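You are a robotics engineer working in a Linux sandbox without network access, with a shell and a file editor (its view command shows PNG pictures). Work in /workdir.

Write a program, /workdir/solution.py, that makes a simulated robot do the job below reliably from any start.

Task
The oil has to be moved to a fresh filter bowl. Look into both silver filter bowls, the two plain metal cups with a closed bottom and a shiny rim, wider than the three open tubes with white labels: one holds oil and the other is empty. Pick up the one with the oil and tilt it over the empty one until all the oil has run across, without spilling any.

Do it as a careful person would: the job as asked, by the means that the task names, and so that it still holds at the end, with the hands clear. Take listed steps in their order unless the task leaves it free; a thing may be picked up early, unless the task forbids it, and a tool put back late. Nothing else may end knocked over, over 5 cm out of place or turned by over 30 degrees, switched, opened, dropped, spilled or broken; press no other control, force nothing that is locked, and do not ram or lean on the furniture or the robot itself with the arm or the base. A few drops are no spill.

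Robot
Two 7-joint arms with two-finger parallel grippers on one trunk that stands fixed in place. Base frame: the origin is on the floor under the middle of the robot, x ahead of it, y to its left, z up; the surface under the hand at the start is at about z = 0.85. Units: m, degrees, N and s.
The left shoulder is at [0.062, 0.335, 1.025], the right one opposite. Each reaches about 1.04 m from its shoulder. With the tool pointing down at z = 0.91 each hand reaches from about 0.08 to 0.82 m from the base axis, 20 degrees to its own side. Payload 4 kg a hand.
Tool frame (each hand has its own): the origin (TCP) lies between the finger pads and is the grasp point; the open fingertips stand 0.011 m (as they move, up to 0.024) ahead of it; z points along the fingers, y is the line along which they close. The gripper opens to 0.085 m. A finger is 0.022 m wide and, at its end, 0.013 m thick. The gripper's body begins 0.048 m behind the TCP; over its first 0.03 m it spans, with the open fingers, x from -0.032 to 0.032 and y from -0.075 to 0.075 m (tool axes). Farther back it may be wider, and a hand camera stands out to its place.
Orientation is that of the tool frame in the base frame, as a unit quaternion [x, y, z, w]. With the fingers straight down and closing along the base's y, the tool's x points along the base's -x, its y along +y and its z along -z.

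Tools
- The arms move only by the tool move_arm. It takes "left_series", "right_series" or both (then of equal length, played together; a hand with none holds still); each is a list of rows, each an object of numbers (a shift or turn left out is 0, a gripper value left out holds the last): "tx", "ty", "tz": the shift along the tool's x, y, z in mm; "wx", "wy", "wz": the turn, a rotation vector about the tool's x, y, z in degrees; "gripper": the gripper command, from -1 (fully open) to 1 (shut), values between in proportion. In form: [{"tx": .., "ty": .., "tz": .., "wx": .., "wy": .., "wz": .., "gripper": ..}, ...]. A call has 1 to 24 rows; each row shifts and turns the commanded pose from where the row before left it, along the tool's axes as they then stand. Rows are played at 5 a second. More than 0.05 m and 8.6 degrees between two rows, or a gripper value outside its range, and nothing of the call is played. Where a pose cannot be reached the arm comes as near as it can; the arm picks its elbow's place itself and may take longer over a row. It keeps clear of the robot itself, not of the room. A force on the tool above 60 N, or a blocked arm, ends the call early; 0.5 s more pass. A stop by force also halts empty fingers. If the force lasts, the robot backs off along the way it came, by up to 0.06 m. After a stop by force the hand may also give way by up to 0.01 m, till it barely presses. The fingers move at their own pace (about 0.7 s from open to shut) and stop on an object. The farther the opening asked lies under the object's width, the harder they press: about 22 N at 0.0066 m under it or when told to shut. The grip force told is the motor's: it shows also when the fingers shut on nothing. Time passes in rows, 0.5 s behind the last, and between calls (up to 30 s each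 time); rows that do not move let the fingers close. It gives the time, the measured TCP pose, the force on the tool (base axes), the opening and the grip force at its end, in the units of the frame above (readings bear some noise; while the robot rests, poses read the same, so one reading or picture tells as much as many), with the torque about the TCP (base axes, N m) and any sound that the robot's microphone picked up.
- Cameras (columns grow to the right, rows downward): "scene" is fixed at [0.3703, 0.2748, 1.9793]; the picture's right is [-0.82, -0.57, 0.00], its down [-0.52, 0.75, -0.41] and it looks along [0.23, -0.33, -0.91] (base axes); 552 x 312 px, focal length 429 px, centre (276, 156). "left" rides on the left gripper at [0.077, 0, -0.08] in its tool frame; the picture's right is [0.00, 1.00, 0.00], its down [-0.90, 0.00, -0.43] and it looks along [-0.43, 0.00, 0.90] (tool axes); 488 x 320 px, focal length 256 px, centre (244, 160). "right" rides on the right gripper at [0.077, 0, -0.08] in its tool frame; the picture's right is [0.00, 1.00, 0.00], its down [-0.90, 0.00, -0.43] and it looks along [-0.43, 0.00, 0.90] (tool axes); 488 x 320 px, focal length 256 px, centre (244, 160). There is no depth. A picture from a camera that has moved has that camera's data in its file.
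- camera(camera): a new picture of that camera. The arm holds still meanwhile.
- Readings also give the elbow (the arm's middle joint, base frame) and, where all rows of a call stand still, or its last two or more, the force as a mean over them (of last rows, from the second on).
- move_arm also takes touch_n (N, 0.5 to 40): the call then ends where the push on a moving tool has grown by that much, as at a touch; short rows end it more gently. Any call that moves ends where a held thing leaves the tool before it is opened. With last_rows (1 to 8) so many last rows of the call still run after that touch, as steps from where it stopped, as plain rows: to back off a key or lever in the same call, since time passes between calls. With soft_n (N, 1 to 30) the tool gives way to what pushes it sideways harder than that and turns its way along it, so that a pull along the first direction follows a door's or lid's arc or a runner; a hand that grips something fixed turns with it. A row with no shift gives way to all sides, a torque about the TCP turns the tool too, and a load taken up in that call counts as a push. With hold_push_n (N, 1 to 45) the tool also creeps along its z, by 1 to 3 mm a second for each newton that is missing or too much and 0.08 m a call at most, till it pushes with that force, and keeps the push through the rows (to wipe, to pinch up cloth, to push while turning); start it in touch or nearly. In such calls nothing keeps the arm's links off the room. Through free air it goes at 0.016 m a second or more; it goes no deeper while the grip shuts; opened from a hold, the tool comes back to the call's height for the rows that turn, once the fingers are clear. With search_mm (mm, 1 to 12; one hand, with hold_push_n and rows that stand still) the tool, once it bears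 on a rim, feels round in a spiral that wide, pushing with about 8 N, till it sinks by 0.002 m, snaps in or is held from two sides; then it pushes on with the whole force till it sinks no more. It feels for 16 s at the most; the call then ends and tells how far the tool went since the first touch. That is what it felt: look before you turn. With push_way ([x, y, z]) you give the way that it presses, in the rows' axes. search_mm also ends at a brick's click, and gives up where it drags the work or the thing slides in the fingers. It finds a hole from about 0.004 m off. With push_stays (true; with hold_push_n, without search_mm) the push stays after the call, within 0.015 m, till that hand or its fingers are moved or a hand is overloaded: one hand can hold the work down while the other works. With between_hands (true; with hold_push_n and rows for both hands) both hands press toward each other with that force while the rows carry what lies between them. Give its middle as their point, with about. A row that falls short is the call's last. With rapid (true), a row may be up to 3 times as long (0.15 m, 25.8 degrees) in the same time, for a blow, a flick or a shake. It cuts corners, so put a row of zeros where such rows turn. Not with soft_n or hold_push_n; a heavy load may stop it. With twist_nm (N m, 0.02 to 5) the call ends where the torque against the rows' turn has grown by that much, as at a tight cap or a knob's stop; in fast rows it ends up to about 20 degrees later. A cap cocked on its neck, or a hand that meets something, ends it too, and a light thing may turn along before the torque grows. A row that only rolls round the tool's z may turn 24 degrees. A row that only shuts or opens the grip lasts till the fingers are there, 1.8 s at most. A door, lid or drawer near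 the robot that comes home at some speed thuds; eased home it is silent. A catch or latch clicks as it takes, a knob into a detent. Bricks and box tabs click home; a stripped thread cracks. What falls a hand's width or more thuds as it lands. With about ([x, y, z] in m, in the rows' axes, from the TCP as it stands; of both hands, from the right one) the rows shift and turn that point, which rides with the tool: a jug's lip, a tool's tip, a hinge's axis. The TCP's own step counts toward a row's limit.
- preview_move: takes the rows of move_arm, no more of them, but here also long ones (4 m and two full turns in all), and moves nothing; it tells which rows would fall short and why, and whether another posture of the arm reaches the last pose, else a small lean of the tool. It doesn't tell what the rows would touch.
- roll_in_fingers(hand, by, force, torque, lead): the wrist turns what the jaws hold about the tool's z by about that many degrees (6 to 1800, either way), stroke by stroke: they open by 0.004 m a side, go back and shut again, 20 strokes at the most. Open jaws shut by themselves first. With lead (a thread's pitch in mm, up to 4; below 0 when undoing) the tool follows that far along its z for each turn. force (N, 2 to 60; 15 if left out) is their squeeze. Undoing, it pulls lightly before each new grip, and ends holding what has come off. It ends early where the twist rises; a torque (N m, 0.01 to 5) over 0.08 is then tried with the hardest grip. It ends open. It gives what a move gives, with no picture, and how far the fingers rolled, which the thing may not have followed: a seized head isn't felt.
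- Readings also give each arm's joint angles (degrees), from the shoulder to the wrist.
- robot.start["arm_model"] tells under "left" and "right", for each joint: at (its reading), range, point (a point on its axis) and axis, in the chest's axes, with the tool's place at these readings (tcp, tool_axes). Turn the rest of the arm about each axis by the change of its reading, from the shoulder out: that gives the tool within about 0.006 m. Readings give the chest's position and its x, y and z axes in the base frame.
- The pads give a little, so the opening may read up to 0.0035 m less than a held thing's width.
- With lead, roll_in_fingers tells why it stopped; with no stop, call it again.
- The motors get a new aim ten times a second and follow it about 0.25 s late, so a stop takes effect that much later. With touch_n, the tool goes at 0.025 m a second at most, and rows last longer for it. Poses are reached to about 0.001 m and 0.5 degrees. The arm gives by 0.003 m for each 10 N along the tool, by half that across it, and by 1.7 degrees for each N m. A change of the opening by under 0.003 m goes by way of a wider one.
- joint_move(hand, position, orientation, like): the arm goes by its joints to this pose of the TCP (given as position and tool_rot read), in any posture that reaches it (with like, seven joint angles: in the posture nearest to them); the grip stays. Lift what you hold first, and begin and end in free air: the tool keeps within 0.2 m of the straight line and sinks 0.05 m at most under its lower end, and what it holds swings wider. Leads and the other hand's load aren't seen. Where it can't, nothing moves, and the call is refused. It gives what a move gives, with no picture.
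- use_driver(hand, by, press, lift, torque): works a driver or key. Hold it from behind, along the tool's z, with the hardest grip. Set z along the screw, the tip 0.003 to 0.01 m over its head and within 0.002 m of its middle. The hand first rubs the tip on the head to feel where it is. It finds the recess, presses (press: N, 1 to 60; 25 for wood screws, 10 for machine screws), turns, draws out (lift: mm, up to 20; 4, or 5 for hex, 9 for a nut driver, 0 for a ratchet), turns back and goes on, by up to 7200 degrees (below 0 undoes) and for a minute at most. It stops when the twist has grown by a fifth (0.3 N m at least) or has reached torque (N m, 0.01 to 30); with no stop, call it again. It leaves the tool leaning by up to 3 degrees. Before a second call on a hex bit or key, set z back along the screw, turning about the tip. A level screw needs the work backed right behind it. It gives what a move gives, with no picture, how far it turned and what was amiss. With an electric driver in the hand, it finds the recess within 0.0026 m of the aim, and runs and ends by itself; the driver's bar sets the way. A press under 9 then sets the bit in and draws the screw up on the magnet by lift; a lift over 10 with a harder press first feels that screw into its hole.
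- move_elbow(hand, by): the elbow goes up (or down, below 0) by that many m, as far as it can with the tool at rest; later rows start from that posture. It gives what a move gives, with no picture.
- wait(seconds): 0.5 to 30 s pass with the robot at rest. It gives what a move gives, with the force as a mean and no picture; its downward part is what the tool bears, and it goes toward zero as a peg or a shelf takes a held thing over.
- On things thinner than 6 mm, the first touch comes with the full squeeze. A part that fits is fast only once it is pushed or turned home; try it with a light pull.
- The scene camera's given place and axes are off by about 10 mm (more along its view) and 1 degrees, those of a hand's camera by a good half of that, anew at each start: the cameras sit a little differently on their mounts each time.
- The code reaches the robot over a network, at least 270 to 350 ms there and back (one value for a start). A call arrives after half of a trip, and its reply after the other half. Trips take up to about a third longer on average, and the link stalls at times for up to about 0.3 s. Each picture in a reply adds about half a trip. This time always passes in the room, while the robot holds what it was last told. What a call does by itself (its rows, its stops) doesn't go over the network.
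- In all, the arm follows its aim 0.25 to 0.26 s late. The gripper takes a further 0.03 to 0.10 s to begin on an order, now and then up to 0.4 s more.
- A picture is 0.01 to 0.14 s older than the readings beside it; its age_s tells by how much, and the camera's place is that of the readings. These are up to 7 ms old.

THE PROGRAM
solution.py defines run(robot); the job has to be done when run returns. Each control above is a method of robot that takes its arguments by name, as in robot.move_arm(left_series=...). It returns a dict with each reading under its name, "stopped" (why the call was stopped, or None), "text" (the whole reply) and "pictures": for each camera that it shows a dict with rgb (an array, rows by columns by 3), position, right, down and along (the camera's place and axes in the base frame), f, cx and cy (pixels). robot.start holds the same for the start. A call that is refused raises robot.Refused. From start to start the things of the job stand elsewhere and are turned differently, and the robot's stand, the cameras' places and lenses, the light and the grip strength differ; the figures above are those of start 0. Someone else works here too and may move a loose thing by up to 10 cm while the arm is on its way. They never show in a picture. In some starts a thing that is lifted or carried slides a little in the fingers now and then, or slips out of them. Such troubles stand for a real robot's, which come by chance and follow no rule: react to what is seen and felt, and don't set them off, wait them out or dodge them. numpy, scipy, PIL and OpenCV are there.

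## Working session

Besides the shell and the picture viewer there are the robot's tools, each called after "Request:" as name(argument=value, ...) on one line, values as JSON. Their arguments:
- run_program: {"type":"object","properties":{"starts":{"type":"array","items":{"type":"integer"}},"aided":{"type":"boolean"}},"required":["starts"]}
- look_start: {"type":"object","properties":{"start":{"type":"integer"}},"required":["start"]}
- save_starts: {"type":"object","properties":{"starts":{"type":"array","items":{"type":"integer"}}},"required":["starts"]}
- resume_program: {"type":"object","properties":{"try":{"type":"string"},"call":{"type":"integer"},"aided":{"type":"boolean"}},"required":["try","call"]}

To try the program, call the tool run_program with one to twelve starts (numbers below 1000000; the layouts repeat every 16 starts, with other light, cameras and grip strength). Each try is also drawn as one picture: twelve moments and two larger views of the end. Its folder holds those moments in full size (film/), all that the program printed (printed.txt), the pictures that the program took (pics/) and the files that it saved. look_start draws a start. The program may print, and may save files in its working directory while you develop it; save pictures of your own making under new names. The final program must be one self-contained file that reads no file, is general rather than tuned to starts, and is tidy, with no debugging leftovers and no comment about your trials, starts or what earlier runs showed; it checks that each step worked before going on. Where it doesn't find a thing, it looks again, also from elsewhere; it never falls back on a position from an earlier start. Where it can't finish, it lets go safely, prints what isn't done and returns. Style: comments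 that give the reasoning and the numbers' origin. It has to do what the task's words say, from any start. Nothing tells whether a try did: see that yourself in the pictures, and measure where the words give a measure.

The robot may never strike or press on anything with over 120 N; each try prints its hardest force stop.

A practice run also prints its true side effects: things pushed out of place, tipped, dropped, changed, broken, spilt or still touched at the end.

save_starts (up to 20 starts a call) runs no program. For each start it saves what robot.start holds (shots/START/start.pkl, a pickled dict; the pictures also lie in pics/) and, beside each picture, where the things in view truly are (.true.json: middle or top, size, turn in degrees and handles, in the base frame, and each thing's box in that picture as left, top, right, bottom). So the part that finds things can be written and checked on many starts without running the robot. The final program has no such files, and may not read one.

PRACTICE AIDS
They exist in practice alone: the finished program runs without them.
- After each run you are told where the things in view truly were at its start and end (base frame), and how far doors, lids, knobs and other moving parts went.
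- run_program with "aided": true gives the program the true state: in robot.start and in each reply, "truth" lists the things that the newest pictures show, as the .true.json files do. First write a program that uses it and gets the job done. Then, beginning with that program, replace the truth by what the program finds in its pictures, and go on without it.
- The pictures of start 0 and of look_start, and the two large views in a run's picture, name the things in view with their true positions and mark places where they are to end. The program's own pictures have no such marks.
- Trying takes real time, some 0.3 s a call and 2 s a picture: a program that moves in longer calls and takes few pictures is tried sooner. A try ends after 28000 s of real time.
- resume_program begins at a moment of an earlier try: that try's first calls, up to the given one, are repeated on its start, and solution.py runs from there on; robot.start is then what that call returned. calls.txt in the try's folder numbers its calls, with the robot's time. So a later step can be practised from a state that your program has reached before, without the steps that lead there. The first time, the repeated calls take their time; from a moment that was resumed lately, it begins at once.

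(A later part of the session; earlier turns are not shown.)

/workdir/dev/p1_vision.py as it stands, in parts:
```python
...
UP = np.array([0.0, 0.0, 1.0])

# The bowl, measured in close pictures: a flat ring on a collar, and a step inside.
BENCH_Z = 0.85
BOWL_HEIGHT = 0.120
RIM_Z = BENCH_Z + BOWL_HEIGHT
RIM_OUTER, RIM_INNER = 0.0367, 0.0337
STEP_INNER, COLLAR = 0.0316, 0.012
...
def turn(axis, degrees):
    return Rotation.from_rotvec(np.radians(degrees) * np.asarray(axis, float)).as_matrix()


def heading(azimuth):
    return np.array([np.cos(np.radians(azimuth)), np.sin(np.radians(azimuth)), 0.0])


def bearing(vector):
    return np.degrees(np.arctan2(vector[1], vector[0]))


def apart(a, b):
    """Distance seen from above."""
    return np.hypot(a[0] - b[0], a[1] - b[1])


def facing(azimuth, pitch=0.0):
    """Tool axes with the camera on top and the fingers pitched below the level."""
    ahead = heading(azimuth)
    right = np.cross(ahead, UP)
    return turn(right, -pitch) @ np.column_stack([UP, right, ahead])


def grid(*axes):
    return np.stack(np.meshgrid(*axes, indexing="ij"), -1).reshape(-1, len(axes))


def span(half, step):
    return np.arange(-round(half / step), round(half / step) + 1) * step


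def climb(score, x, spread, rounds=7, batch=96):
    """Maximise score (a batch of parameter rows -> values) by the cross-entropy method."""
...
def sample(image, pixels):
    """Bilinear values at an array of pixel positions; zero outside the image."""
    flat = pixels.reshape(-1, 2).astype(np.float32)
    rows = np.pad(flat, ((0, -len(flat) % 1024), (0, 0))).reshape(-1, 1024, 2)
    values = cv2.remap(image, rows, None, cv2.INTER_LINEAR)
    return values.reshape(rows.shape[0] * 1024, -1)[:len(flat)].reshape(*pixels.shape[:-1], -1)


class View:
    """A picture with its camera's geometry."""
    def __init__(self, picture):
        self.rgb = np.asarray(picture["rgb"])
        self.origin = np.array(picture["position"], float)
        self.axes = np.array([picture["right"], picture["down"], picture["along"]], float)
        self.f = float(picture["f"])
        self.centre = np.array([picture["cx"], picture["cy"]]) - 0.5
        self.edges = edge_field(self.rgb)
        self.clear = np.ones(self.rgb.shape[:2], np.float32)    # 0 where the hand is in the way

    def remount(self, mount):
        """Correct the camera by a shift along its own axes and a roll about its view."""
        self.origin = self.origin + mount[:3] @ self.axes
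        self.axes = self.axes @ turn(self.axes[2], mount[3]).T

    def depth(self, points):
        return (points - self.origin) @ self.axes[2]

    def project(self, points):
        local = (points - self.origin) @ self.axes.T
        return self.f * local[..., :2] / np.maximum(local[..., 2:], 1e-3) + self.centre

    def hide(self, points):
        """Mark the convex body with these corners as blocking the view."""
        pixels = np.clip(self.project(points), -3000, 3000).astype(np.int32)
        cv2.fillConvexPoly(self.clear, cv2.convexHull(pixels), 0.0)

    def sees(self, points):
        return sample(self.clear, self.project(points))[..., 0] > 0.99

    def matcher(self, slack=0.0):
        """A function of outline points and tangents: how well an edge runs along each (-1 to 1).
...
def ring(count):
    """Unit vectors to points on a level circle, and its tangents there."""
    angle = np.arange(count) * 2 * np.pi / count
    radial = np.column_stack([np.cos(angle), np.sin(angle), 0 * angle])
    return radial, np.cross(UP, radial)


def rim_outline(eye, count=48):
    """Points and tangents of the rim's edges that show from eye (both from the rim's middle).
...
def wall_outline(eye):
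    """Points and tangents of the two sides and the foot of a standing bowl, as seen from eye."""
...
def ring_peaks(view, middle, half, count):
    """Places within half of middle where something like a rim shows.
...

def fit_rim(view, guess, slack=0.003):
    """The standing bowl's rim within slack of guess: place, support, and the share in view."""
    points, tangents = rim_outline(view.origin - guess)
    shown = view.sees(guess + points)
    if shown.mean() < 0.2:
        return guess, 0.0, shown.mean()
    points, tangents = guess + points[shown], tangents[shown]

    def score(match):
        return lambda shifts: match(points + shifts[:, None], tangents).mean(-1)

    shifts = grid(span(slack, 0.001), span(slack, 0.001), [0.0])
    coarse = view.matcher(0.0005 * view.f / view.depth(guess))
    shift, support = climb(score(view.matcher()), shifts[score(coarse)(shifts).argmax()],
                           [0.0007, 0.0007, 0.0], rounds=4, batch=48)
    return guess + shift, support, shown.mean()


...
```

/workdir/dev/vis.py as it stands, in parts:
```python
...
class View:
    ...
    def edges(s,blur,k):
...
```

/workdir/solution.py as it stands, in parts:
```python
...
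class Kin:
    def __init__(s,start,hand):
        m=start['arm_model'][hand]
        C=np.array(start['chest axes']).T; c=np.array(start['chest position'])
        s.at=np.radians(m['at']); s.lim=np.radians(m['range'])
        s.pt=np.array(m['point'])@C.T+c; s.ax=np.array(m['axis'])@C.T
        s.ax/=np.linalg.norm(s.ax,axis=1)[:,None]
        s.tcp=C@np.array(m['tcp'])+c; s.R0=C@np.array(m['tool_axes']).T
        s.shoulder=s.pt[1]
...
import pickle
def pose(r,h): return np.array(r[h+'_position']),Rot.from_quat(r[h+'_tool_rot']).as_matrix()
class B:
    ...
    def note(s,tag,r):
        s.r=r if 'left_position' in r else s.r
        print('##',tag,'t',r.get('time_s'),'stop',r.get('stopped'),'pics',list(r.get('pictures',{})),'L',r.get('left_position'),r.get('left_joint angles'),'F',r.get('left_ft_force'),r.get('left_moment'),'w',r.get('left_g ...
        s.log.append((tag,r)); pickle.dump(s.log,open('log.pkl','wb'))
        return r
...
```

```bash
cd /workdir; python3 - <<'E'
s=open('dev/p1_vision.py').read()
s=s[:s.index('def fit_rim(')]
s=s.replace('''        self.clear = np.ones(self.rgb.shape[:2], np.float32)    # 0 where the hand is in the way
''','''        self.clear = np.zeros(self.rgb.shape[:2], np.float32)   # 0 where the hand is in the way
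        self.clear[2:-2, 2:-2] = 1.0
''')
s+='''def find_bowls(view, middle, half, count=24):
    """(score, place) of whatever looks like a standing bowl near middle, best first.

    A whole ring counts for more than a strong arc, so its three weakest eighths are added
    again; the wall under it tells a rim from a foot or a flat round thing.
    """
    match = view.matcher()
    radial, tangent = ring(48)
    radii = np.linspace(RIM_INNER, RIM_OUTER, 3)[:, None, None, None]
    shifts = grid(span(0.003, 0.001), span(0.003, 0.001), [0.0])[:, None]
    found = []
    for peak in ring_peaks(view, middle, half, count):
        shown = view.sees(peak + RIM_OUTER * radial)
        rims = match(peak + shifts + radii * radial, tangent)
        rims = (rims.max(0) + rims.mean(0)) / 2 * shown
        best = rims.sum(1).argmax()
        place, rim = peak + shifts[best, 0], rims[best]
        score = rim.sum() / max(shown.sum(), 40) + 0.5 * np.sort(rim.reshape(8, 6).mean(1))[:3].mean()
        points, tangents = wall_outline(view.origin - place)
        if len(points):
            walls = match(place + points + shifts / 3, tangents) * view.sees(place + points)
            score += 0.3 * walls.mean(1).max()
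        found.append((float(score), place))
    distinct = []
    for score, place in sorted(found, key=lambda item: -item[0]):
        if all(apart(place, other) > 2 * RIM_OUTER for _, other in distinct):
            distinct.append((score, place))
    return distinct


def fit_rim(view, guess, slack=0.003):
    """The rim within slack of guess and at its height: its place and its support by edges."""
    points, tangents = rim_outline(view.origin - guess, 64)
    shown = view.sees(guess + points)
    if shown.mean() < 0.2:
        return guess, 0.0
    points, tangents = guess + points[shown], tangents[shown]

    def score(match):
        return lambda shifts: match(points + shifts[:, None], tangents).mean(-1)

    shifts = grid(span(slack, 0.001), span(slack, 0.001), [0.0])
    coarse = score(view.matcher(0.0004 * view.f / view.depth(guess)))
    shift, support = climb(score(view.matcher()), shifts[coarse(shifts).argmax()],
                           [0.0007, 0.0007, 0.0], rounds=4, batch=48)
    return guess + shift, support


def rim_scale(view, place):
    """The size of the ring at place that fits best, as a multiple of a bowl's rim."""
    points, tangents = rim_outline(view.origin - place)
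    shown = view.sees(place + points)
    match = view.matcher()
    shifts = grid(span(0.008, 0.001), span(0.008, 0.001), [0.0])[:, None]
    scales = np.arange(0.74, 1.25, 0.02)
    fits = [match(place + shifts + scale * points[shown], tangents[shown]).mean(-1).max() for scale in scales]
    return scales[np.argmax(fits)]


def oil_share(view, place):
    """The share of the bowl's mouth that is amber, next to the bare metal of its collar."""
    radial, _ = ring(48)
    level = np.log(view.rgb.astype(np.float32) + 20)
    amber = (level[..., 0] + level[..., 1]) / 2 - level[..., 2]
    metal = sample(amber, view.project(place + RIM_INNER * radial))
    radii = STEP_INNER * np.sqrt(np.linspace(0.02, 0.95, 16))[:, None, None]
    mouth = sample(amber, view.project(place + radii * radial))
    return float((mouth > np.median(metal) + 0.2).mean())


def pad_outline():
    """Points and tangents of the edges of the two open finger pads, in the tool frame."""
    top, bottom, tip, root = 0.0103, -0.0103, 0.0107, -0.0256
    face, grey, back = 0.0425, 0.0450, 0.0501      # the rubber face, and the grey plate behind it
    lines = [((top, grey, tip), (top, back, tip), 6), ((top, grey, root), (top, back, root), 6),
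             ((top, grey, root), (top, grey, tip), 10), ((top, back, root), (top, back, tip), 10),
             ((bottom + 0.002, face, tip), (top - 0.002, face, tip), 8),
             ((bottom, face, root + 0.012), (bottom, face, tip - 0.002), 8)]
    points, tangents = [], []
    for mirror in ([1, 1, 1], [1, -1, 1]):
        for start, end, count in lines:
            start, end = np.multiply(start, mirror), np.multiply(end, mirror)
            points += [start + (end - start) * (i + 0.5) / count for i in range(count)]
            tangents += [(end - start) / np.linalg.norm(end - start)] * count
    return np.array(points), np.array(tangents)


def fit_mount(view, position, axes):
    """How the hand camera really sits (see View.remount), from where it shows the open fingers.

    The shift is several mm, as much as the gap beside the bowl.  The lean is left out: half a
    degree, so about 1 mm at the distance from the fingers at which the bowls are measured.
    """
    points, tangents = pad_outline()
    points, tangents = position + points @ axes.T, tangents @ axes.T
    swing = np.radians(np.cross(view.axes[2], points - view.origin))

    def score(match):
        return lambda m: match(points - (m[:, None, :3] @ view.axes) - m[:, None, 3:] * swing, tangents).mean(-1)

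    mounts = grid(span(0.015, 0.0015), span(0.015, 0.0015), span(0.024, 0.003), [0.0])
    start = mounts[score(view.matcher(1.5))(mounts).argmax()]
    return climb(score(view.matcher()), start, [0.001, 0.001, 0.002, 0.4])


Grip = namedtuple("Grip", "rim pitch")
Grip.__doc__ = """How the bowl sits in the hand: its rim in the tool frame, and the tool's pitch when it is upright."""


def fit_grip(view, position, axes, guess):
    """The grip as the hand's own camera shows it, and its support by edges.

    The pads centre the bowl along the tool's y, so it can only slide along x and z and
    swing about y.
    """
    def bowl_axes(pitch):       # in the tool frame: level ahead, level left, up
        c, s = np.cos(np.radians(pitch)), np.sin(np.radians(pitch))
        zero = 0 * c
        return np.stack([np.stack([s, zero, c], -1), np.stack([zero, zero - 1, zero], -1),
                         np.stack([c, zero, -s], -1)], -2)

    eye = bowl_axes(guess.pitch) @ ((view.origin - position) @ axes - guess.rim)
    points, tangents = rim_outline(eye, 64)

    def score(match):
        def of(grips):
            turned = bowl_axes(grips[:, 3]) @ axes.T
            rims = position + grips[:, None, :3] @ axes.T
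            return match(rims + points @ turned, tangents @ turned).mean(-1)
        return of

    grips = np.append(guess.rim, guess.pitch) + grid(span(0.024, 0.002), [0.0], span(0.02, 0.002), span(20, 4.0))
    starts = grips[np.argsort(-score(view.matcher(2.5))(grips))[[0, 3]]]
    fits = [climb(score(view.matcher()), start, [0.001, 0.0007, 0.001, 2.0])
            for start in (*starts, np.append(guess.rim, guess.pitch))]
    best, support = max(fits, key=lambda fit: fit[1])
    return Grip(best[:3], best[3]), support
'''
open('dev/p1_vision.py','w').write(s)
E
cat > dev/p2_job.py <<'E'


# ---------------------------------------------------------------- arms

WRIST = 0.31                    # from the wrist's bend to the TCP (arm model)
WRIST_REACH = (0.27, 0.727)     # from the shoulder: 0.24 to 0.735 by the arm model, less a margin
FINGER_GAP = 0.0854             # fully open


class Disturbed(Exception):
    """A step did not come out as planned; the job can be taken up again from a fresh look."""


class Unfinished(Exception):
    """The job cannot be finished."""


class Arm:
    """One arm with its gripper and camera.  A pose is a TCP position and a matrix of tool axes."""

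    def __init__(self, robot, name, readings):
        self.robot, self.name, self.readings = robot, name, readings
        self.outward = 1 if name == "left" else -1
        chest = np.array(readings["chest axes"]).T
        self.shoulder = readings["chest position"] + chest @ robot.start["arm_model"][name]["point"][1]
        self.upturned = False           # whether the camera has been rolled to the top yet
        self.mount = np.zeros(4)
        self.finger_edges = []

    def reading(self, key):
        return self.readings[f"{self.name}_{key}"]

    @property
    def pose(self):
        return np.array(self.reading("position")), Rotation.from_quat(self.reading("tool_rot")).as_matrix()

    def azimuth_to(self, place):
        return bearing(place - self.shoulder)

    def reaches(self, pose):
        position, axes = pose
        return WRIST_REACH[0] < np.linalg.norm(position - WRIST * axes[:, 2] - self.shoulder) < WRIST_REACH[1]

    def play(self, rows, **options):
        reply = self.robot.move_arm(**{f"{self.name}_series": rows}, **options)
        self.readings.update(reply)
        return reply["stopped"]

    def glide(self, path, speed=0.2, spin=35.0, **options):
        """Go through the poses of path, easing in and out, at up to speed (m/s) and spin (degrees/s).

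        Returns why the robot stopped on the way, or None.
        """
        poses = [self.pose, *path]
        turns = [Rotation.from_matrix(a[1].T @ b[1]).as_rotvec() for a, b in zip(poses, poses[1:])]
        lengths = [5 * max(np.linalg.norm(b[0] - a[0]) / speed, np.degrees(np.linalg.norm(w)) / spin, 1e-6)
                   for a, b, w in zip(poses, poses[1:], turns)]     # in rows, which play at 5 a second
        marks = np.append(0.0, np.cumsum(lengths))

        def pose_at(mark):
            i = min(np.searchsorted(marks, mark, side="right"), len(lengths)) - 1
            part = (mark - marks[i]) / lengths[i]
            return (poses[i][0] + part * (poses[i + 1][0] - poses[i][0]),
                    poses[i][1] @ Rotation.from_rotvec(part * turns[i]).as_matrix())

        calls = int(np.ceil(marks[-1] / 22))    # a call takes 24 rows; easing costs two
        count = int(np.ceil(marks[-1] / calls)) + 2
        pace = np.minimum(3, np.minimum(np.arange(1, count + 1), np.arange(count, 0, -1)))
        position, axes = poses[0]
        for call in range(calls):
            rows = []
            for mark in (call + np.cumsum(pace) / pace.sum()) * marks[-1] / calls:
                next_position, next_axes = pose_at(mark)
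                step = [*1000 * (next_position - position) @ axes,
                        *Rotation.from_matrix(axes.T @ next_axes).as_rotvec(degrees=True)]
                rows.append(dict(zip(("tx", "ty", "tz", "wx", "wy", "wz"), map(float, step))))
                position, axes = next_position, next_axes
            stopped = self.play(rows, **options)
            if stopped:
                return stopped
        return None

    def miss(self, pose):
        """How far the tool is from pose; a degree counts as 2 mm, as it does at the bowl's foot."""
        position, axes = self.pose
        angle = np.degrees(Rotation.from_matrix(axes.T @ pose[1]).magnitude())
        return max(np.linalg.norm(position - pose[0]), 0.002 * angle)

    def go(self, path, within=0.008, **pace):
        """Glide along path and make sure of having arrived."""
        for poses in (path, path[-1:]):
            stopped = self.glide(poses, **pace)
            if stopped:
                raise Disturbed(f"the {self.name} arm stopped: {stopped}")
            if self.miss(path[-1]) < within:
                return
        if self.miss(path[-1]) > 2 * within:
            raise Disturbed(f"the {self.name} arm fell short by {self.miss(path[-1]):.3f} m")

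    def park(self):
        """Wait high up and off to the arm's own side, with the camera on top."""
        azimuth = 35 * self.outward
        position = self.shoulder + 0.38 * heading(azimuth)
        position[2] = HIGH + 0.05
        axes = facing(azimuth, 55)
        if self.upturned:
            self.go([self.risen(), (position, axes)], within=0.03)
            return
        # Elbow up and the last joint in mid range, which leaves it free to pour either way.
        like = [-35.0, -15.0, 0.0, 105.0, 0.0, 55.0, 0.0]
        self.readings.update(self.robot.joint_move(
            hand=self.name, position=position.tolist(),
            orientation=Rotation.from_matrix(axes).as_quat().tolist(), like=like))
        self.upturned = True

    def risen(self):
        """The present pose lifted clear of all that stands on the bench, drawn in if need be."""
        position, axes = self.pose
        position[2] = max(position[2], HIGH)
        axes = facing(bearing(axes[:, 2]), LOOK_PITCH)
        return self.drawn_in((position, axes))

    def drawn_in(self, pose):
        position, axes = pose
        inward = -heading(self.azimuth_to(position))
        for _ in range(60):
            if self.reaches((position, axes)):
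                break
            position = position + 0.005 * inward
        return position, axes

    def look_pose(self, place, height):
        """A pose at that height from which the camera looks down into a bowl at place.

        The stand-off keeps the bowl clear of the fingers in the picture, and the hand at least
        0.3 m from its shoulder.
        """
        azimuth = self.azimuth_to(place)
        back = min(0.07 + 0.8 * (height - LOW), apart(place, self.shoulder) - 0.3)
        position = place - max(back, 0.05) * heading(azimuth)
        position[2] = height
        return self.drawn_in((position, facing(azimuth, LOOK_PITCH)))

    def look(self):
        """A picture of this hand's camera, with its mount corrected and the fingers masked."""
        view = View(self.robot.camera(camera=self.name)["pictures"][self.name])
        position, axes = self.pose
        half = self.reading("gripper_width") / 2
        if 2 * half > FINGER_GAP - 0.002 and len(self.finger_edges) < 4:
            # The fingers stay put in the picture while the background changes, so average them.
            self.finger_edges.append(view.edges)
            view.edges = np.mean(self.finger_edges, axis=0)
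            self.mount, _ = fit_mount(view, position, axes)
            view.edges = self.finger_edges[-1]
        view.remount(self.mount)
        for side in (-1, 1):
            for width, length in ((0.016, (-0.03, 0.018)), (0.04, (-0.06, -0.02))):
                corners = grid([-0.014, 0.014], side * np.array([half - 0.001, half + width]), length)
                view.hide(position + corners @ axes.T)
        return view

    def open(self):
        self.play([{"gripper": -1.0}])

    def shut(self):
        self.play([{"gripper": 1.0}])

    def holds_bowl(self):
        """Shut on a bowl, the opening reads 0.072."""
        return 0.064 < self.reading("gripper_width") < 0.078 and self.reading("grasp_force") > 5

    def load(self, seconds=1.5):
        """The weight that the hand bears, in N."""
        self.readings.update(self.robot.wait(seconds=seconds))
        return -self.reading("mean force")[2]


# ---------------------------------------------------------------- planning

HIGH = BENCH_Z + 0.36           # the tallest thing near the bowls, the filter housing, is 0.29
LOW = RIM_Z + 0.09              # close look, once it is sure that a bowl is below
LOOK_PITCH = 45.0               # the camera then looks 70 degrees down

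# Gripped 0.045 under the rim: above the centre of mass, the whole rim in the camera's view, and
# the wrist clear of the bench.  More than 10 degrees of pitch would bring the palm to the wall.
GRIP_PITCH = 10.0
PLANNED_GRIP = Grip(np.array([0.045, 0.0, 0.003]) @ facing(0.0).T @ facing(0.0, GRIP_PITCH), GRIP_PITCH)
STAND_OFF, STAND_ABOVE = 0.075, 0.04    # the last look before the grasp
LIFT = 0.045                            # clears the flat things on the bench, and is a short fall

STATION = 0.125                 # between the bowls' axes when the tilt begins
READY_TILT, LAST_TILT = 45.0, 125.0     # half full, the bowl begins to run at about 62 degrees
LIP_SHORT = 0.013               # the lip stays this far before the middle: the stream leaps about as far
LIP_GAP = 0.023                 # from the held wall to the other rim: the finger's 0.013, and 0.01 spare

Plan = namedtuple("Plan", "arm grasp_azimuth pour_azimuth side")


def tool_pose(grip, rim, azimuth, tip=np.eye(3)):
    """The tool pose that puts the held bowl's rim at rim, upright or turned by tip."""
    axes = tip @ facing(azimuth, grip.pitch)
    return rim - axes @ grip.rim, axes


def pour_pose(grip, target, azimuth, side, tilt):
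    """The tool pose at this tilt toward the bowl at target; side is 1 to pour to the right.

    Up to READY_TILT the lip travels in over the target's mouth.  From there on it only sinks,
    as far as lets the lower finger pass the target's rim.
    """
    toward = side * heading(azimuth - 90)
    angle = np.radians(np.clip(tilt, READY_TILT, 90))
    height = (LIP_GAP + (RIM_OUTER - LIP_SHORT) * np.cos(angle)) / np.sin(angle)
    height = np.interp(tilt, [0, READY_TILT], [LIFT, height])
    short = np.interp(tilt, [0, READY_TILT], [STATION - RIM_OUTER, LIP_SHORT])
    tip = turn(heading(azimuth), side * tilt)
    lip = target - short * toward + height * UP
    return tool_pose(grip, lip - RIM_OUTER * tip @ toward, azimuth, tip)


def station(target, azimuth, side):
    return target - side * STATION * heading(azimuth - 90)


def hand_gap(held, azimuth, other, sweep=0.0):
    """Seen from above, the gap between a bowl at other and the hand with a bowl at held.

    sweep lengthens the hand backward, for the way in and out.
    """
    offset = other - held
    ahead, aside = offset @ heading(azimuth), abs(offset @ heading(azimuth - 90))
    # Fingers, knuckles and wrist as boxes: rear end, front end, half width.
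    boxes = ((-0.03, 0.02, 0.056), (-0.12, -0.03, 0.075), (-0.40, -0.12, 0.05))
    gaps = [np.hypot(max(rear - sweep - ahead, ahead - front, 0), max(aside - half, 0))
            for rear, front, half in boxes]
    return min(*gaps, apart(held, other) - RIM_OUTER) - RIM_OUTER


def carry_gap(start, start_azimuth, end, end_azimuth, other):
    return min(hand_gap(start + part * (end - start), start_azimuth + part * (end_azimuth - start_azimuth), other)
               for part in np.linspace(0, 1, 12))


def choose_grasp(arm, source, target):
    """(cost, azimuth) of the best side grasp: near the arm's own line, and clear of the target."""
    options = []
    for swing in span(60, 5.0):
        azimuth = arm.azimuth_to(source) + swing
        gap = hand_gap(source, azimuth, target, STAND_OFF)
        if gap > 0.005 and all(arm.reaches(tool_pose(PLANNED_GRIP, source + lift * UP, azimuth)) for lift in (0, LIFT)):
            options.append((abs(swing) + 2000 * max(0.05 - gap, 0), azimuth))
    return min(options, default=None)


def choose_pour(arm, grip, start, start_azimuth, target):
    """(cost, azimuth, side) of the best pour.

    Best is to come straight from start: both ends of that line are on the bench, so the bowl
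    is never carried over the floor, nor in among the things behind.
    """
    options = []
    for side in (1, -1):
        for swing in span(40, 5.0):
            azimuth = arm.azimuth_to(target) + swing
            if not all(arm.reaches(pour_pose(grip, target, azimuth, side, tilt)) for tilt in (0, 60, LAST_TILT)):
                continue
            askew = abs((azimuth - 90 * side - bearing(target - start) + 180) % 360 - 180)
            gap = carry_gap(start, start_azimuth, station(target, azimuth, side), azimuth, target)
            options.append((askew + swing ** 2 / 40 + 4000 * max(0.015 - gap, 0), azimuth, side))
    return min(options, default=None)


# ---------------------------------------------------------------- the job

Bowl = namedtuple("Bowl", "place oil")

WORK_MIDDLE, WORK_HALF = np.array([0.65, 0.0, RIM_Z]), 0.6     # all that the arms can reach ahead
MOVED = 0.13            # someone may move a bowl by 0.1; the scene camera is off by a few cm
SURE_RIM = 0.3
SURE_GRIP = 0.3
HAS_OIL = 0.08


class Job:
    def __init__(self, robot):
        self.robot = robot
        readings = dict(robot.start)
        self.arms = [Arm(robot, name, readings) for name in ("left", "right")]
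        self.source = self.target = None    # the bowls' places as last seen
        self.poured = False                 # once oil has run, colour no longer tells which is which
        self.holder = self.grip = None      # the arm that holds the bowl, and how
        self.azimuth = None                 # of the hand at the bowl, while it is down there
        self.pouring = None                 # (azimuth, side, tilt) while the bowl is tilted

    def other(self, arm):
        return self.arms[1 - self.arms.index(arm)]

    # ----- finding the bowls

    def hover(self, arm, place):
        """Bring arm's camera high over place, parking the other arm if it is in the way."""
        pose = arm.look_pose(place, HIGH)
        other = self.other(arm)
        parts = np.linspace(0, 1, 12)[:, None]
        mine = np.vstack([arm.shoulder + parts * (pose[0] - arm.shoulder), arm.pose[0] + parts * (pose[0] - arm.pose[0])])
        theirs = other.shoulder + parts * (other.pose[0] - other.shoulder)
        if min(apart(a, b) for a in mine for b in theirs) < 0.2:
            other.park()
        arm.go([arm.risen(), pose], within=0.02)

    def spot(self, view, place, within=MOVED):
        """The places of all bowls within that distance of place in a hand's picture, nearest first."""
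        places = []
        for score, guess in find_bowls(view, place, within, 8)[:4]:
            fitted, support = fit_rim(view, guess)
            if support > SURE_RIM and apart(fitted, place) < within and abs(rim_scale(view, fitted) - 1) < 0.09:
                places.append(fitted)
        return sorted(places, key=lambda found: apart(found, place))

    def look_into(self, arm, place, known=()):
        """Find a bowl near place, other than the known ones, and look into it.  None if there is none."""
        def new(view):
            return [p for p in self.spot(view, place) if all(apart(p, k) > 0.06 for k in known)]

        self.hover(arm, place)
        places = new(arm.look())
        for _ in range(3):
            if not places:
                return None
            place = places[0]
            arm.go([arm.look_pose(place, LOW)])
            view = arm.look()
            places = new(view)
            if places and apart(places[0], place) < 0.02:
                return Bowl(places[0], oil_share(view, places[0]))
        return None

    def nearer_arm(self, place):
        return min(self.arms, key=lambda arm: apart(arm.shoulder, place))

    def leads(self):
        """Places worth a look: where the bowls were, what the scene camera shows, then a sweep by hand."""
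        yield from (place for place in (self.target, self.source) if place is not None)
        scene = View(self.robot.camera(camera="scene")["pictures"]["scene"])
        yield from (place for _, place in find_bowls(scene, WORK_MIDDLE, WORK_HALF)[:4])
        for x, y in ((0.5, -0.25), (0.75, -0.2), (0.9, 0.15), (0.6, 0.15), (0.6, 0.5), (0.5, -0.6)):
            middle = np.array([x, y, RIM_Z])
            arm = self.nearer_arm(middle)
            self.hover(arm, middle)
            yield from self.spot(arm.look(), middle, 0.3)

    def survey(self):
        """Look into both bowls, and set source and target.  Returns the oil that shows in each."""
        bowls = []
        for lead in self.leads():
            known = [bowl.place for bowl in bowls]
            arm = self.nearer_arm(lead)
            if not 0.3 < apart(lead, arm.shoulder) < 1.15 or any(apart(lead, k) < 0.06 for k in known):
                continue
            bowl = self.look_into(arm, lead, known)
            if bowl:
                bowls.append(bowl)
            if len(bowls) == 2:
                break
        else:
            raise Disturbed(f"{len(bowls)} of the two bowls found")
        if self.poured:
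            bowls.sort(key=lambda bowl: apart(bowl.place, self.source) - apart(bowl.place, self.target))
        else:
            bowls.sort(key=lambda bowl: -bowl.oil)
            if not bowls[0].oil > HAS_OIL > bowls[1].oil:
                raise Disturbed("the bowls do not show as one with oil and one empty")
        self.source, self.target = bowls[0].place, bowls[1].place
        return bowls[0].oil, bowls[1].oil

    # ----- picking up

    def choose_arm(self):
        options = []
        for arm in self.arms:
            grasp = choose_grasp(arm, self.source, self.target)
            pour = grasp and choose_pour(arm, PLANNED_GRIP, self.source, grasp[1], self.target)
            if pour:
                # Pouring away from its own side leaves the other arm a free view of the target.
                options.append((grasp[0] + pour[0] + 60 * (pour[2] != arm.outward), arm))
        if not options:
            raise Disturbed("no arm can both grasp the oil bowl and tilt it over the other")
        return min(options, key=lambda option: option[0])[1]

    def watch_target(self, watcher):
        """Follow the target in the picture of the arm that hovers over it."""
        view = watcher.look()
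        taken = self.source if self.holder is None else self.held_rim()
        places = [place for place in self.spot(view, self.target) if apart(place, taken) > 0.06]
        if not places:
            raise Disturbed("the bowl to be filled is not where it was")
        if apart(places[0], self.target) > 0.008:   # less is this far view's own error
            self.target = places[0]

    def pick_up(self, arm):
        watcher = self.other(arm)
        if apart(arm.pose[0], self.source) > 0.15:
            self.hover(arm, self.source)
        self.hover(watcher, self.target)
        arm.go([arm.look_pose(self.source, LOW)])
        self.watch_target(watcher)
        places = [p for p in self.spot(arm.look(), self.source) if apart(p, self.target) > 0.06]
        if not places:
            raise Disturbed("the oil bowl is not where it was")
        self.source = places[0]
        grasp = choose_grasp(arm, self.source, self.target)
        if grasp is None:
            raise Disturbed("the oil bowl cannot be grasped where it stands")

        # Down to just before the bowl, and measure it once more from there.
        azimuth = self.azimuth = grasp[1]
        before = self.source - STAND_OFF * heading(azimuth)
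        arm.go([arm.drawn_in(tool_pose(PLANNED_GRIP, before + 0.11 * UP, azimuth)),
                tool_pose(PLANNED_GRIP, before + STAND_ABOVE * UP, azimuth)], speed=0.1)
        place, support = fit_rim(arm.look(), self.source, 0.008)
        if support < SURE_RIM:
            raise Disturbed("the oil bowl moved while the hand came down")
        self.source = place
        arm.go([tool_pose(PLANNED_GRIP, place - 0.055 * heading(azimuth), azimuth),
                tool_pose(PLANNED_GRIP, place, azimuth)], within=0.002, speed=0.05)
        arm.shut()
        self.holder, self.grip = arm, PLANNED_GRIP
        self.check_grip()
        self.source = np.append(self.held_rim()[:2], RIM_Z)

        arm.go([tool_pose(self.grip, self.source + LIFT * UP, azimuth)], speed=0.05)
        self.check_grip()

    def held_rim(self):
        position, axes = self.holder.pose
        return position + axes @ self.grip.rim

    def check_grip(self):
        """Measure how the bowl sits in the fingers now.  Returns the picture, with the bowl masked."""
        arm = self.holder
        if not arm.holds_bowl():
            raise Disturbed("the bowl is not in the fingers")
        view = arm.look()
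        position, axes = arm.pose
        grip, support = fit_grip(view, position, axes, self.grip)
        if support < SURE_GRIP:
            raise Disturbed("the bowl does not show in the fingers as it should")
        if np.linalg.norm(grip.rim - self.grip.rim) > 0.0015 or abs(grip.pitch - self.grip.pitch) > 2.5:
            self.grip = grip
        upright = axes @ facing(0.0, self.grip.pitch).T
        radial, _ = ring(24)
        hull = np.vstack([(RIM_OUTER + 0.002) * radial + height * UP for height in (0.001, -0.05)])
        view.hide(self.held_rim() + hull @ upright.T)
        return view

    # ----- pouring

    def carry(self, end, azimuth):
        """Carry the upright bowl to above end, low unless the target is in the way."""
        arm, start = self.holder, self.held_rim()
        lift = LIFT if carry_gap(start, self.azimuth, end, azimuth, self.target) > 0.008 else BOWL_HEIGHT + 0.03
        start[2] = RIM_Z
        path = [tool_pose(self.grip, start + part * (end - start) + lift * UP, self.azimuth + part * (azimuth - self.azimuth))
                for part in np.linspace(0, 1, 6)]
        self.azimuth = azimuth
        arm.go(path + [tool_pose(self.grip, end + LIFT * UP, azimuth)], speed=0.08, spin=15.0)

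    def bring_to_target(self):
        """Carry the bowl to beside the target.  Returns the side to pour to."""
        arm = self.holder
        for _ in range(6):
            self.watch_target(self.other(arm))
            here = np.append(self.held_rim()[:2], RIM_Z)
            pour = choose_pour(arm, self.grip, here, self.azimuth, self.target)
            if pour is None:
                raise Disturbed("the bowl to be filled is out of reach")
            _, azimuth, side = pour
            end = station(self.target, azimuth, side)
            way = apart(here, end)
            if way < 0.015 and abs(azimuth - self.azimuth) < 7:
                return side
            # From afar, halt where even a target moved toward us is not met, and look again.
            part = 1.0 if way < 0.16 else 1 - 0.11 / way
            self.carry(here + part * (end - here), self.azimuth + part * (azimuth - self.azimuth))
            self.check_grip()
        raise Disturbed("the bowl to be filled does not stay put")

    def tilt_to(self, tilt, spin):
        azimuth, side, start = self.pouring
        tilts = np.linspace(start, tilt, int(abs(tilt - start) / 4) + 2)
        self.pouring = azimuth, side, max(start, tilt)
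        self.holder.go([pour_pose(self.grip, self.target, azimuth, side, t) for t in tilts],
                       within=0.003, speed=0.05, spin=spin)
        self.pouring = azimuth, side, tilt

    def check_aim(self):
        """Measure the grip and the target's rim, both in one picture of the pouring hand."""
        place, support = fit_rim(self.check_grip(), self.target, 0.012)
        if support < SURE_RIM:
            raise Disturbed("the bowl to be filled is not under the lip")
        if apart(place, self.target) > 0.0015:
            self.target = place

    def pour(self, side):
        arm = self.holder
        self.pouring = self.azimuth, side, 0.0
        self.tilt_to(READY_TILT, 15.0)
        full = arm.load()
        # Slowly while the oil runs (it is out at 90 degrees), so that the stream stays thin and short.
        for tilt, spin in ((55, 6.0), (66, 4.0), (77, 4.0), (88, 4.0), (102, 6.0), (LAST_TILT, 10.0)):
            self.check_aim()
            self.poured = True
            self.tilt_to(tilt, spin)
        empty = arm.load(5.0)       # and the film on the wall has time to drain
        print(f"poured {full - empty:.1f} N of oil")
        self.check_aim()
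        self.tilt_back()

    def tilt_back(self):
        if self.pouring[2] > READY_TILT:
            self.tilt_to(READY_TILT, 20.0)
        self.tilt_to(0.0, 20.0)
        self.pouring = None

    # ----- putting down

    def put_back(self, azimuth):
        self.check_grip()
        if hand_gap(self.source, azimuth, self.target, STAND_OFF) > 0.005:
            self.carry(self.source, azimuth)
        self.check_grip()
        self.set_down()

    def set_down(self):
        """Lower the upright bowl till the bench takes it, and let go."""
        arm = self.holder
        self.source = np.append(self.held_rim()[:2], RIM_Z)
        arm.glide([tool_pose(self.grip, self.source + 0.012 * UP, self.azimuth)], speed=0.05, spin=15.0)
        # The bowl weighs 2.3 N empty, so a change of 4 N means that it stands.
        arm.glide([tool_pose(self.grip, self.source - 0.012 * UP, self.azimuth)], speed=0.015, touch_n=4.0)
        self.let_go()

    def let_go(self):
        arm, self.holder = self.holder, None
        arm.open()
        self.back_off(arm)

    def back_off(self, arm):
        """Straight back till the fingers are clear of the bowl, then up."""
        position, axes = arm.pose
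        back = position - STAND_OFF * heading(self.azimuth)
        self.azimuth = None
        arm.glide([(back, axes), (np.append(back[:2], LOW), axes)], speed=0.08)

    def recover(self):
        """After a disturbance: get the bowl onto the bench and the hand away from it."""
        if self.holder is not None and self.holder.holds_bowl():
            if self.pouring:
                self.tilt_back()
            self.set_down()
        elif self.holder is not None:
            self.pouring = None
            self.let_go()
        elif self.azimuth is not None:
            self.back_off(min(self.arms, key=lambda arm: arm.pose[0][2]))

    # ----- all of it

    def do(self):
        for arm in self.arms:
            arm.park()
        trouble = None
        for _ in range(7):
            try:
                in_source, in_target = self.survey()
                if self.poured and in_source < HAS_OIL:
                    if in_target < HAS_OIL:
                        raise Unfinished("no oil shows in either bowl")
                    return
                self.pick_up(self.choose_arm())
                azimuth = self.azimuth
                self.pour(self.bring_to_target())
                self.put_back(azimuth)
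            except Disturbed as error:
                trouble = error
                print(f"looking again: {error}")
                self.recover()
        raise Unfinished(str(trouble or "oil is left in the first bowl"))


def run(robot):
    job = Job(robot)
    try:
        job.do()
        print("done: the oil is in the fresh bowl, and the emptied bowl is back on the bench")
    except (Unfinished, Disturbed, robot.Refused) as error:
        print(f"not done: {error}")
    for arm in job.arms:
        arm.glide([arm.risen()])
E
cat > dev/p3_hook.py <<'E'


# ======== development wrapper ========
import pickle as _pk, inspect as _ins, time as _tm
_run = run
_S = dict(truth=[], log=[], override=OVERRIDE, t=0)
class _Proxy:
    def __init__(s, r): s.r = r; s.start = r.start; s.Refused = r.Refused; _S['log'].append(('start', {}, r.start, ''))
    def __getattr__(s, n):
        f = getattr(s.r, n)
        def g(**k):
            st = [x.function for x in _ins.stack(0)[1:9] if x.function not in ('run', 'do', 'g', 'play', 'glide', 'go', '<module>')]
            r = f(**k); tag = '<'.join(st[:3])
            if 'truth' in r: _S['truth'] = r['truth']
            _S['log'].append((n, k, r, tag))
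            if 'time_s' in r: _S['t'] = r['time_s']
            if n != 'camera':
                h = 'right' if ('right_series' in k or k.get('hand') == 'right') else 'left'
                extra = [l for l in r['text'].split('\n') if not l.startswith(('left_', 'right_', 'chest', 'time_s'))]
                print(f"[{len(_S['log'])-1}] {r['time_s']} {tag} {h} {r[h+'_position']} q{np.round(r[h+'_joint angles']).astype(int).tolist()} F{r[h+'_ft_force']} w{r[h+'_gripper_width']}", r.get(h + '_mean force', ''), r['stopped'] or '', extra or '')
            b = [(t['centre'], t['tilt']) for t in _S['truth'] if t['name'] == 'filter bowl']
            if n == 'camera' and b: print(f"[{len(_S['log'])-1}] cam {k['camera']} {tag} truth", b)
            return r
        return g
def _near(p):
    b = [np.array(t['centre']) + [0, 0, .06] for t in _S['truth'] if t['name'] == 'filter bowl']
    return min(b, key=lambda c: apart(c, p)) if b else None
_fr, _fg, _rs, _os, _fm = fit_rim, fit_grip, rim_scale, oil_share, fit_mount
def fit_rim(view, guess, slack=0.003):
    p, s = _fr(view, guess, slack); c = _near(guess)
    if c is None: print('     rim', p.round(4), round(s, 2), 'slack', slack)
    elif apart(c, guess) < 0.02:
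        print('     rim err', ((p - c) * 1000).round(1), round(s, 2), 'slack', slack)
        if _S['override'] and abs(c[2] - RIM_Z) < 0.005 and (s < SURE_RIM or apart(p, c) > 0.005): print('     OVERRIDE'); return np.append(c[:2], RIM_Z), 1.0
    else: print('     rim other', p.round(3), round(s, 2))
    return p, s
def fit_grip(view, position, axes, guess):
    g, s = _fg(view, position, axes, guess); print('     grip', (g.rim * 1000).round(1), round(g.pitch, 1), round(s, 2)); return g, s
def rim_scale(view, place):
    r = _rs(view, place); print('     scale', round(r, 2)); return r
def oil_share(view, place):
    r = _os(view, place); print('     oil', round(r, 2)); return r
def fit_mount(view, position, axes):
    m, s = _fm(view, position, axes); print('     mount', (m[:3] * 1000).round(1), m[3].round(2), round(s, 2)); return m, s
def run(robot):
    try: _run(_Proxy(robot))
    finally: _pk.dump(_S['log'], open('log.pkl', 'wb'))
    print('.\n' * 400, end='')
E
cat > dev/build.sh <<'E'
#!/bin/bash
cd /workdir
case $1 in
final) cat dev/p1_vision.py dev/p2_job.py > solution.py;;
aid) (cat dev/p1_vision.py dev/p2_job.py; sed 's/=OVERRIDE/=True/' dev/p3_hook.py) > solution.py;;
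*) (cat dev/p1_vision.py dev/p2_job.py; sed 's/=OVERRIDE/=False/' dev/p3_hook.py) > solution.py;;
esac
cat dev/p1_vision.py dev/p2_job.py > dev/sol.py
python3 -c "import solution"
E
sed -i "s/print('.\\\\n' \* 400, end='')/print(' ' * 3000)/" dev/p3_hook.py; tail -2 dev/p3_hook.py
chmod +x dev/build.sh; dev/build.sh aid; cat > dev/plan_t.py <<'E'
import sys,pickle,json,time; sys.path.insert(0,'dev')
from sol import *
print(PLANNED_GRIP)
class R: pass
bad=0
for i in range(96):
    r=R(); r.start=pickle.load(open(f'shots/{i}/start.pkl','rb')); j=Job(r)
    T=np.array([t['centre'] for t in json.load(open(f'shots/{i}/pics/000_scene.true.json'))['things'] if t['name']=='filter bowl'])+[0,0,.06]
    S=find_bowls(View(r.start['pictures']['scene']),WORK_MIDDLE,WORK_HALF)
    if max(min(apart(p,t) for _,p in S[:2]) for t in T)>0.06: print('scene',i,S[:3])
    if i<16:
        j.source,j.target=T; a=j.choose_arm(); g=choose_grasp(a,*T); p=choose_pour(a,PLANNED_GRIP,T[0],g[1],T[1])
        print(i,a.name,np.round(g),round(a.azimuth_to(T[0])),round(hand_gap(T[0],g[1],T[1],STAND_OFF),3),np.round(p),round(a.azimuth_to(T[1])),round(carry_gap(T[0],g[1],station(T[1],*p[1:]),p[1],T[1]),3))
E
python3 dev/plan_t.py
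```

```text
    finally: _pk.dump(_S['log'], open('log.pkl', 'wb'))
    print(' ' * 3000)
Grip(rim=array([ 0.04483729,  0.        , -0.00485974]), pitch=10.0)
0 left [ 0. -7.] -7 0.34 [  1. -47.   1.] -47 0.022
1 left [  0. -21.] -21 0.085 [  1. -32.   1.] -37 0.022
2 left [ 0. -6.] -6 0.309 [  2. -49.   1.] -44 0.022
3 left [  0. -26.] -26 0.204 [  3. -58.   1.] -53 0.022
4 left [  0. -36.] -36 0.204 [ 31. -35.   1.] -55 0.022
5 left [ 21. -36.] -16 0.049 [ 23. -45.   1.] -25 0.022
6 left [  5. -20.] -15 0.057 [ 31. -48.   1.] -28 0.022
7 left [ 0. -7.] -7 0.208 [  8. -15.   1.] -30 0.022
8 left [  0. -18.] -18 0.119 [  6. -49.   1.] -39 0.022
9 left [  0. -10.] -10 0.259 [  3. -47.   1.] -42 0.022
10 left [  0. -10.] -10 0.182 [  3. -44.   1.] -39 0.022
11 left [ 0. -6.] -6 0.184 [  8. -45.   1.] -30 0.022
12 left [  0. -19.] -19 0.238 [  3. -43.   1.] -53 0.022
13 left [  0. -24.] -24 0.081 [  4. -30.   1.] -40 0.022
14 left [  0. -17.] -17 0.275 [  6. -56.   1.] -46 0.022
15 left [ 0. -9.] -9 0.279 [  3. -55.   1.] -45 0.022
scene 23 [(0.8715391887779353, array([ 0.087 , -0.3305,  0.97  ])), (0.8622333880567664, array([ 0.774, -0.08 ,  0.97 ])), (0.8481167856980208, array([0.8375, 0.239 , 0.97  ]))]
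```

Request:
run_program(starts=[1,4,14], aided=true)

```text
start 1: the program ran to its end; ended at 156 s after 61 calls; force stops 0; side effects: none; picture: runs/007_start1/film.png
truly, at the start (base frame, m): filter bowl middle [0.753, 0.067, 0.91], turned -14.0 degrees; filter bowl middle [0.646, -0.103, 0.91], turned -90.0 degrees
truly, at the end (base frame, m): filter bowl middle [0.753, 0.069, 0.91], turned -14.0 degrees; filter bowl middle [0.646, -0.103, 0.91], turned -90.0 degrees; filter housing middle [0.757, -0.382, 0.995], turned -131.0 degrees
truly, parts that move: tare key slides from 0 (shut) to 2 (open) mm: -0 at the start, -0 to -0 on the way, -0 at the end

start 4: the program ran to its end; ended at 419 s after 205 calls; force stops 0; side effects: bowl tipped; spilled 189 ml or g; spilled 189 ml, and the words allow no drop; something was spilt; picture: runs/007_start4/film.png
truly, at the start (base frame, m): filter bowl middle [0.629, -0.073, 0.91], turned 138.0 degrees; filter bowl middle [0.559, -0.365, 0.91], turned -64.0 degrees
truly, at the end (base frame, m): filter bowl middle [0.66, -0.229, 0.886], turned 120.0 degrees; filter bowl middle [0.559, -0.366, 0.91], turned -65.0 degrees; metal sleeve middle [0.548, -0.654, 0.905], turned -133.0 degrees; scouring pad middle [0.417, -0.707, 0.855]; metal sleeve middle [0.569, -0.548, 0.905], turned -123.0 degrees; sander trigger middle [0.536, -0.88, 0.902], turned to -0.0 degrees (shut 0.0, open 6.0); metal sleeve middle [0.647, -0.633, 0.905], turned -143.0 degrees; belt sander middle [0.451, -0.849, 0.868], turned -135.0 degrees; dust cap middle [0.241, -0.919, 0.858], turned -135.0 degrees
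truly, parts that move: tare key slides from 0 (shut) to 2 (open) mm: -0 at the start, -0 to -0 on the way, -0 at the end; sander trigger turns from 0 (shut) to 6 (open) degrees: -0 at the start, -0 to -0 on the way, -0 at the end

start 14: the program ran to its end; ended at 338 s after 159 calls; force stops 0; side effects: none; picture: runs/007_start14/film.png
truly, at the start (base frame, m): filter bowl middle [0.996, 0.057, 0.91], turned -44.0 degrees; filter bowl middle [0.564, -0.192, 0.91], turned 155.0 degrees
truly, at the end (base frame, m): filter bowl middle [0.995, 0.058, 0.91], turned -43.0 degrees; filter bowl middle [0.564, -0.192, 0.91], turned 155.0 degrees; sponge middle [1.013, -0.104, 0.866]
truly, parts that move: tare key slides from 0 (shut) to 2 (open) mm: -0 at the start, -0 to -0 on the way, -0 at the end; ultrasonic bath power button slides from 0 (shut) to 2 (open) mm: -0 at the start, -0 to -0 on the way, -0 at the end; ultrasonic bath timer knob turns from 0 (shut) to 270 (open) degrees: 0 at the start, 0 to 0 on the way, 0 at the end
```

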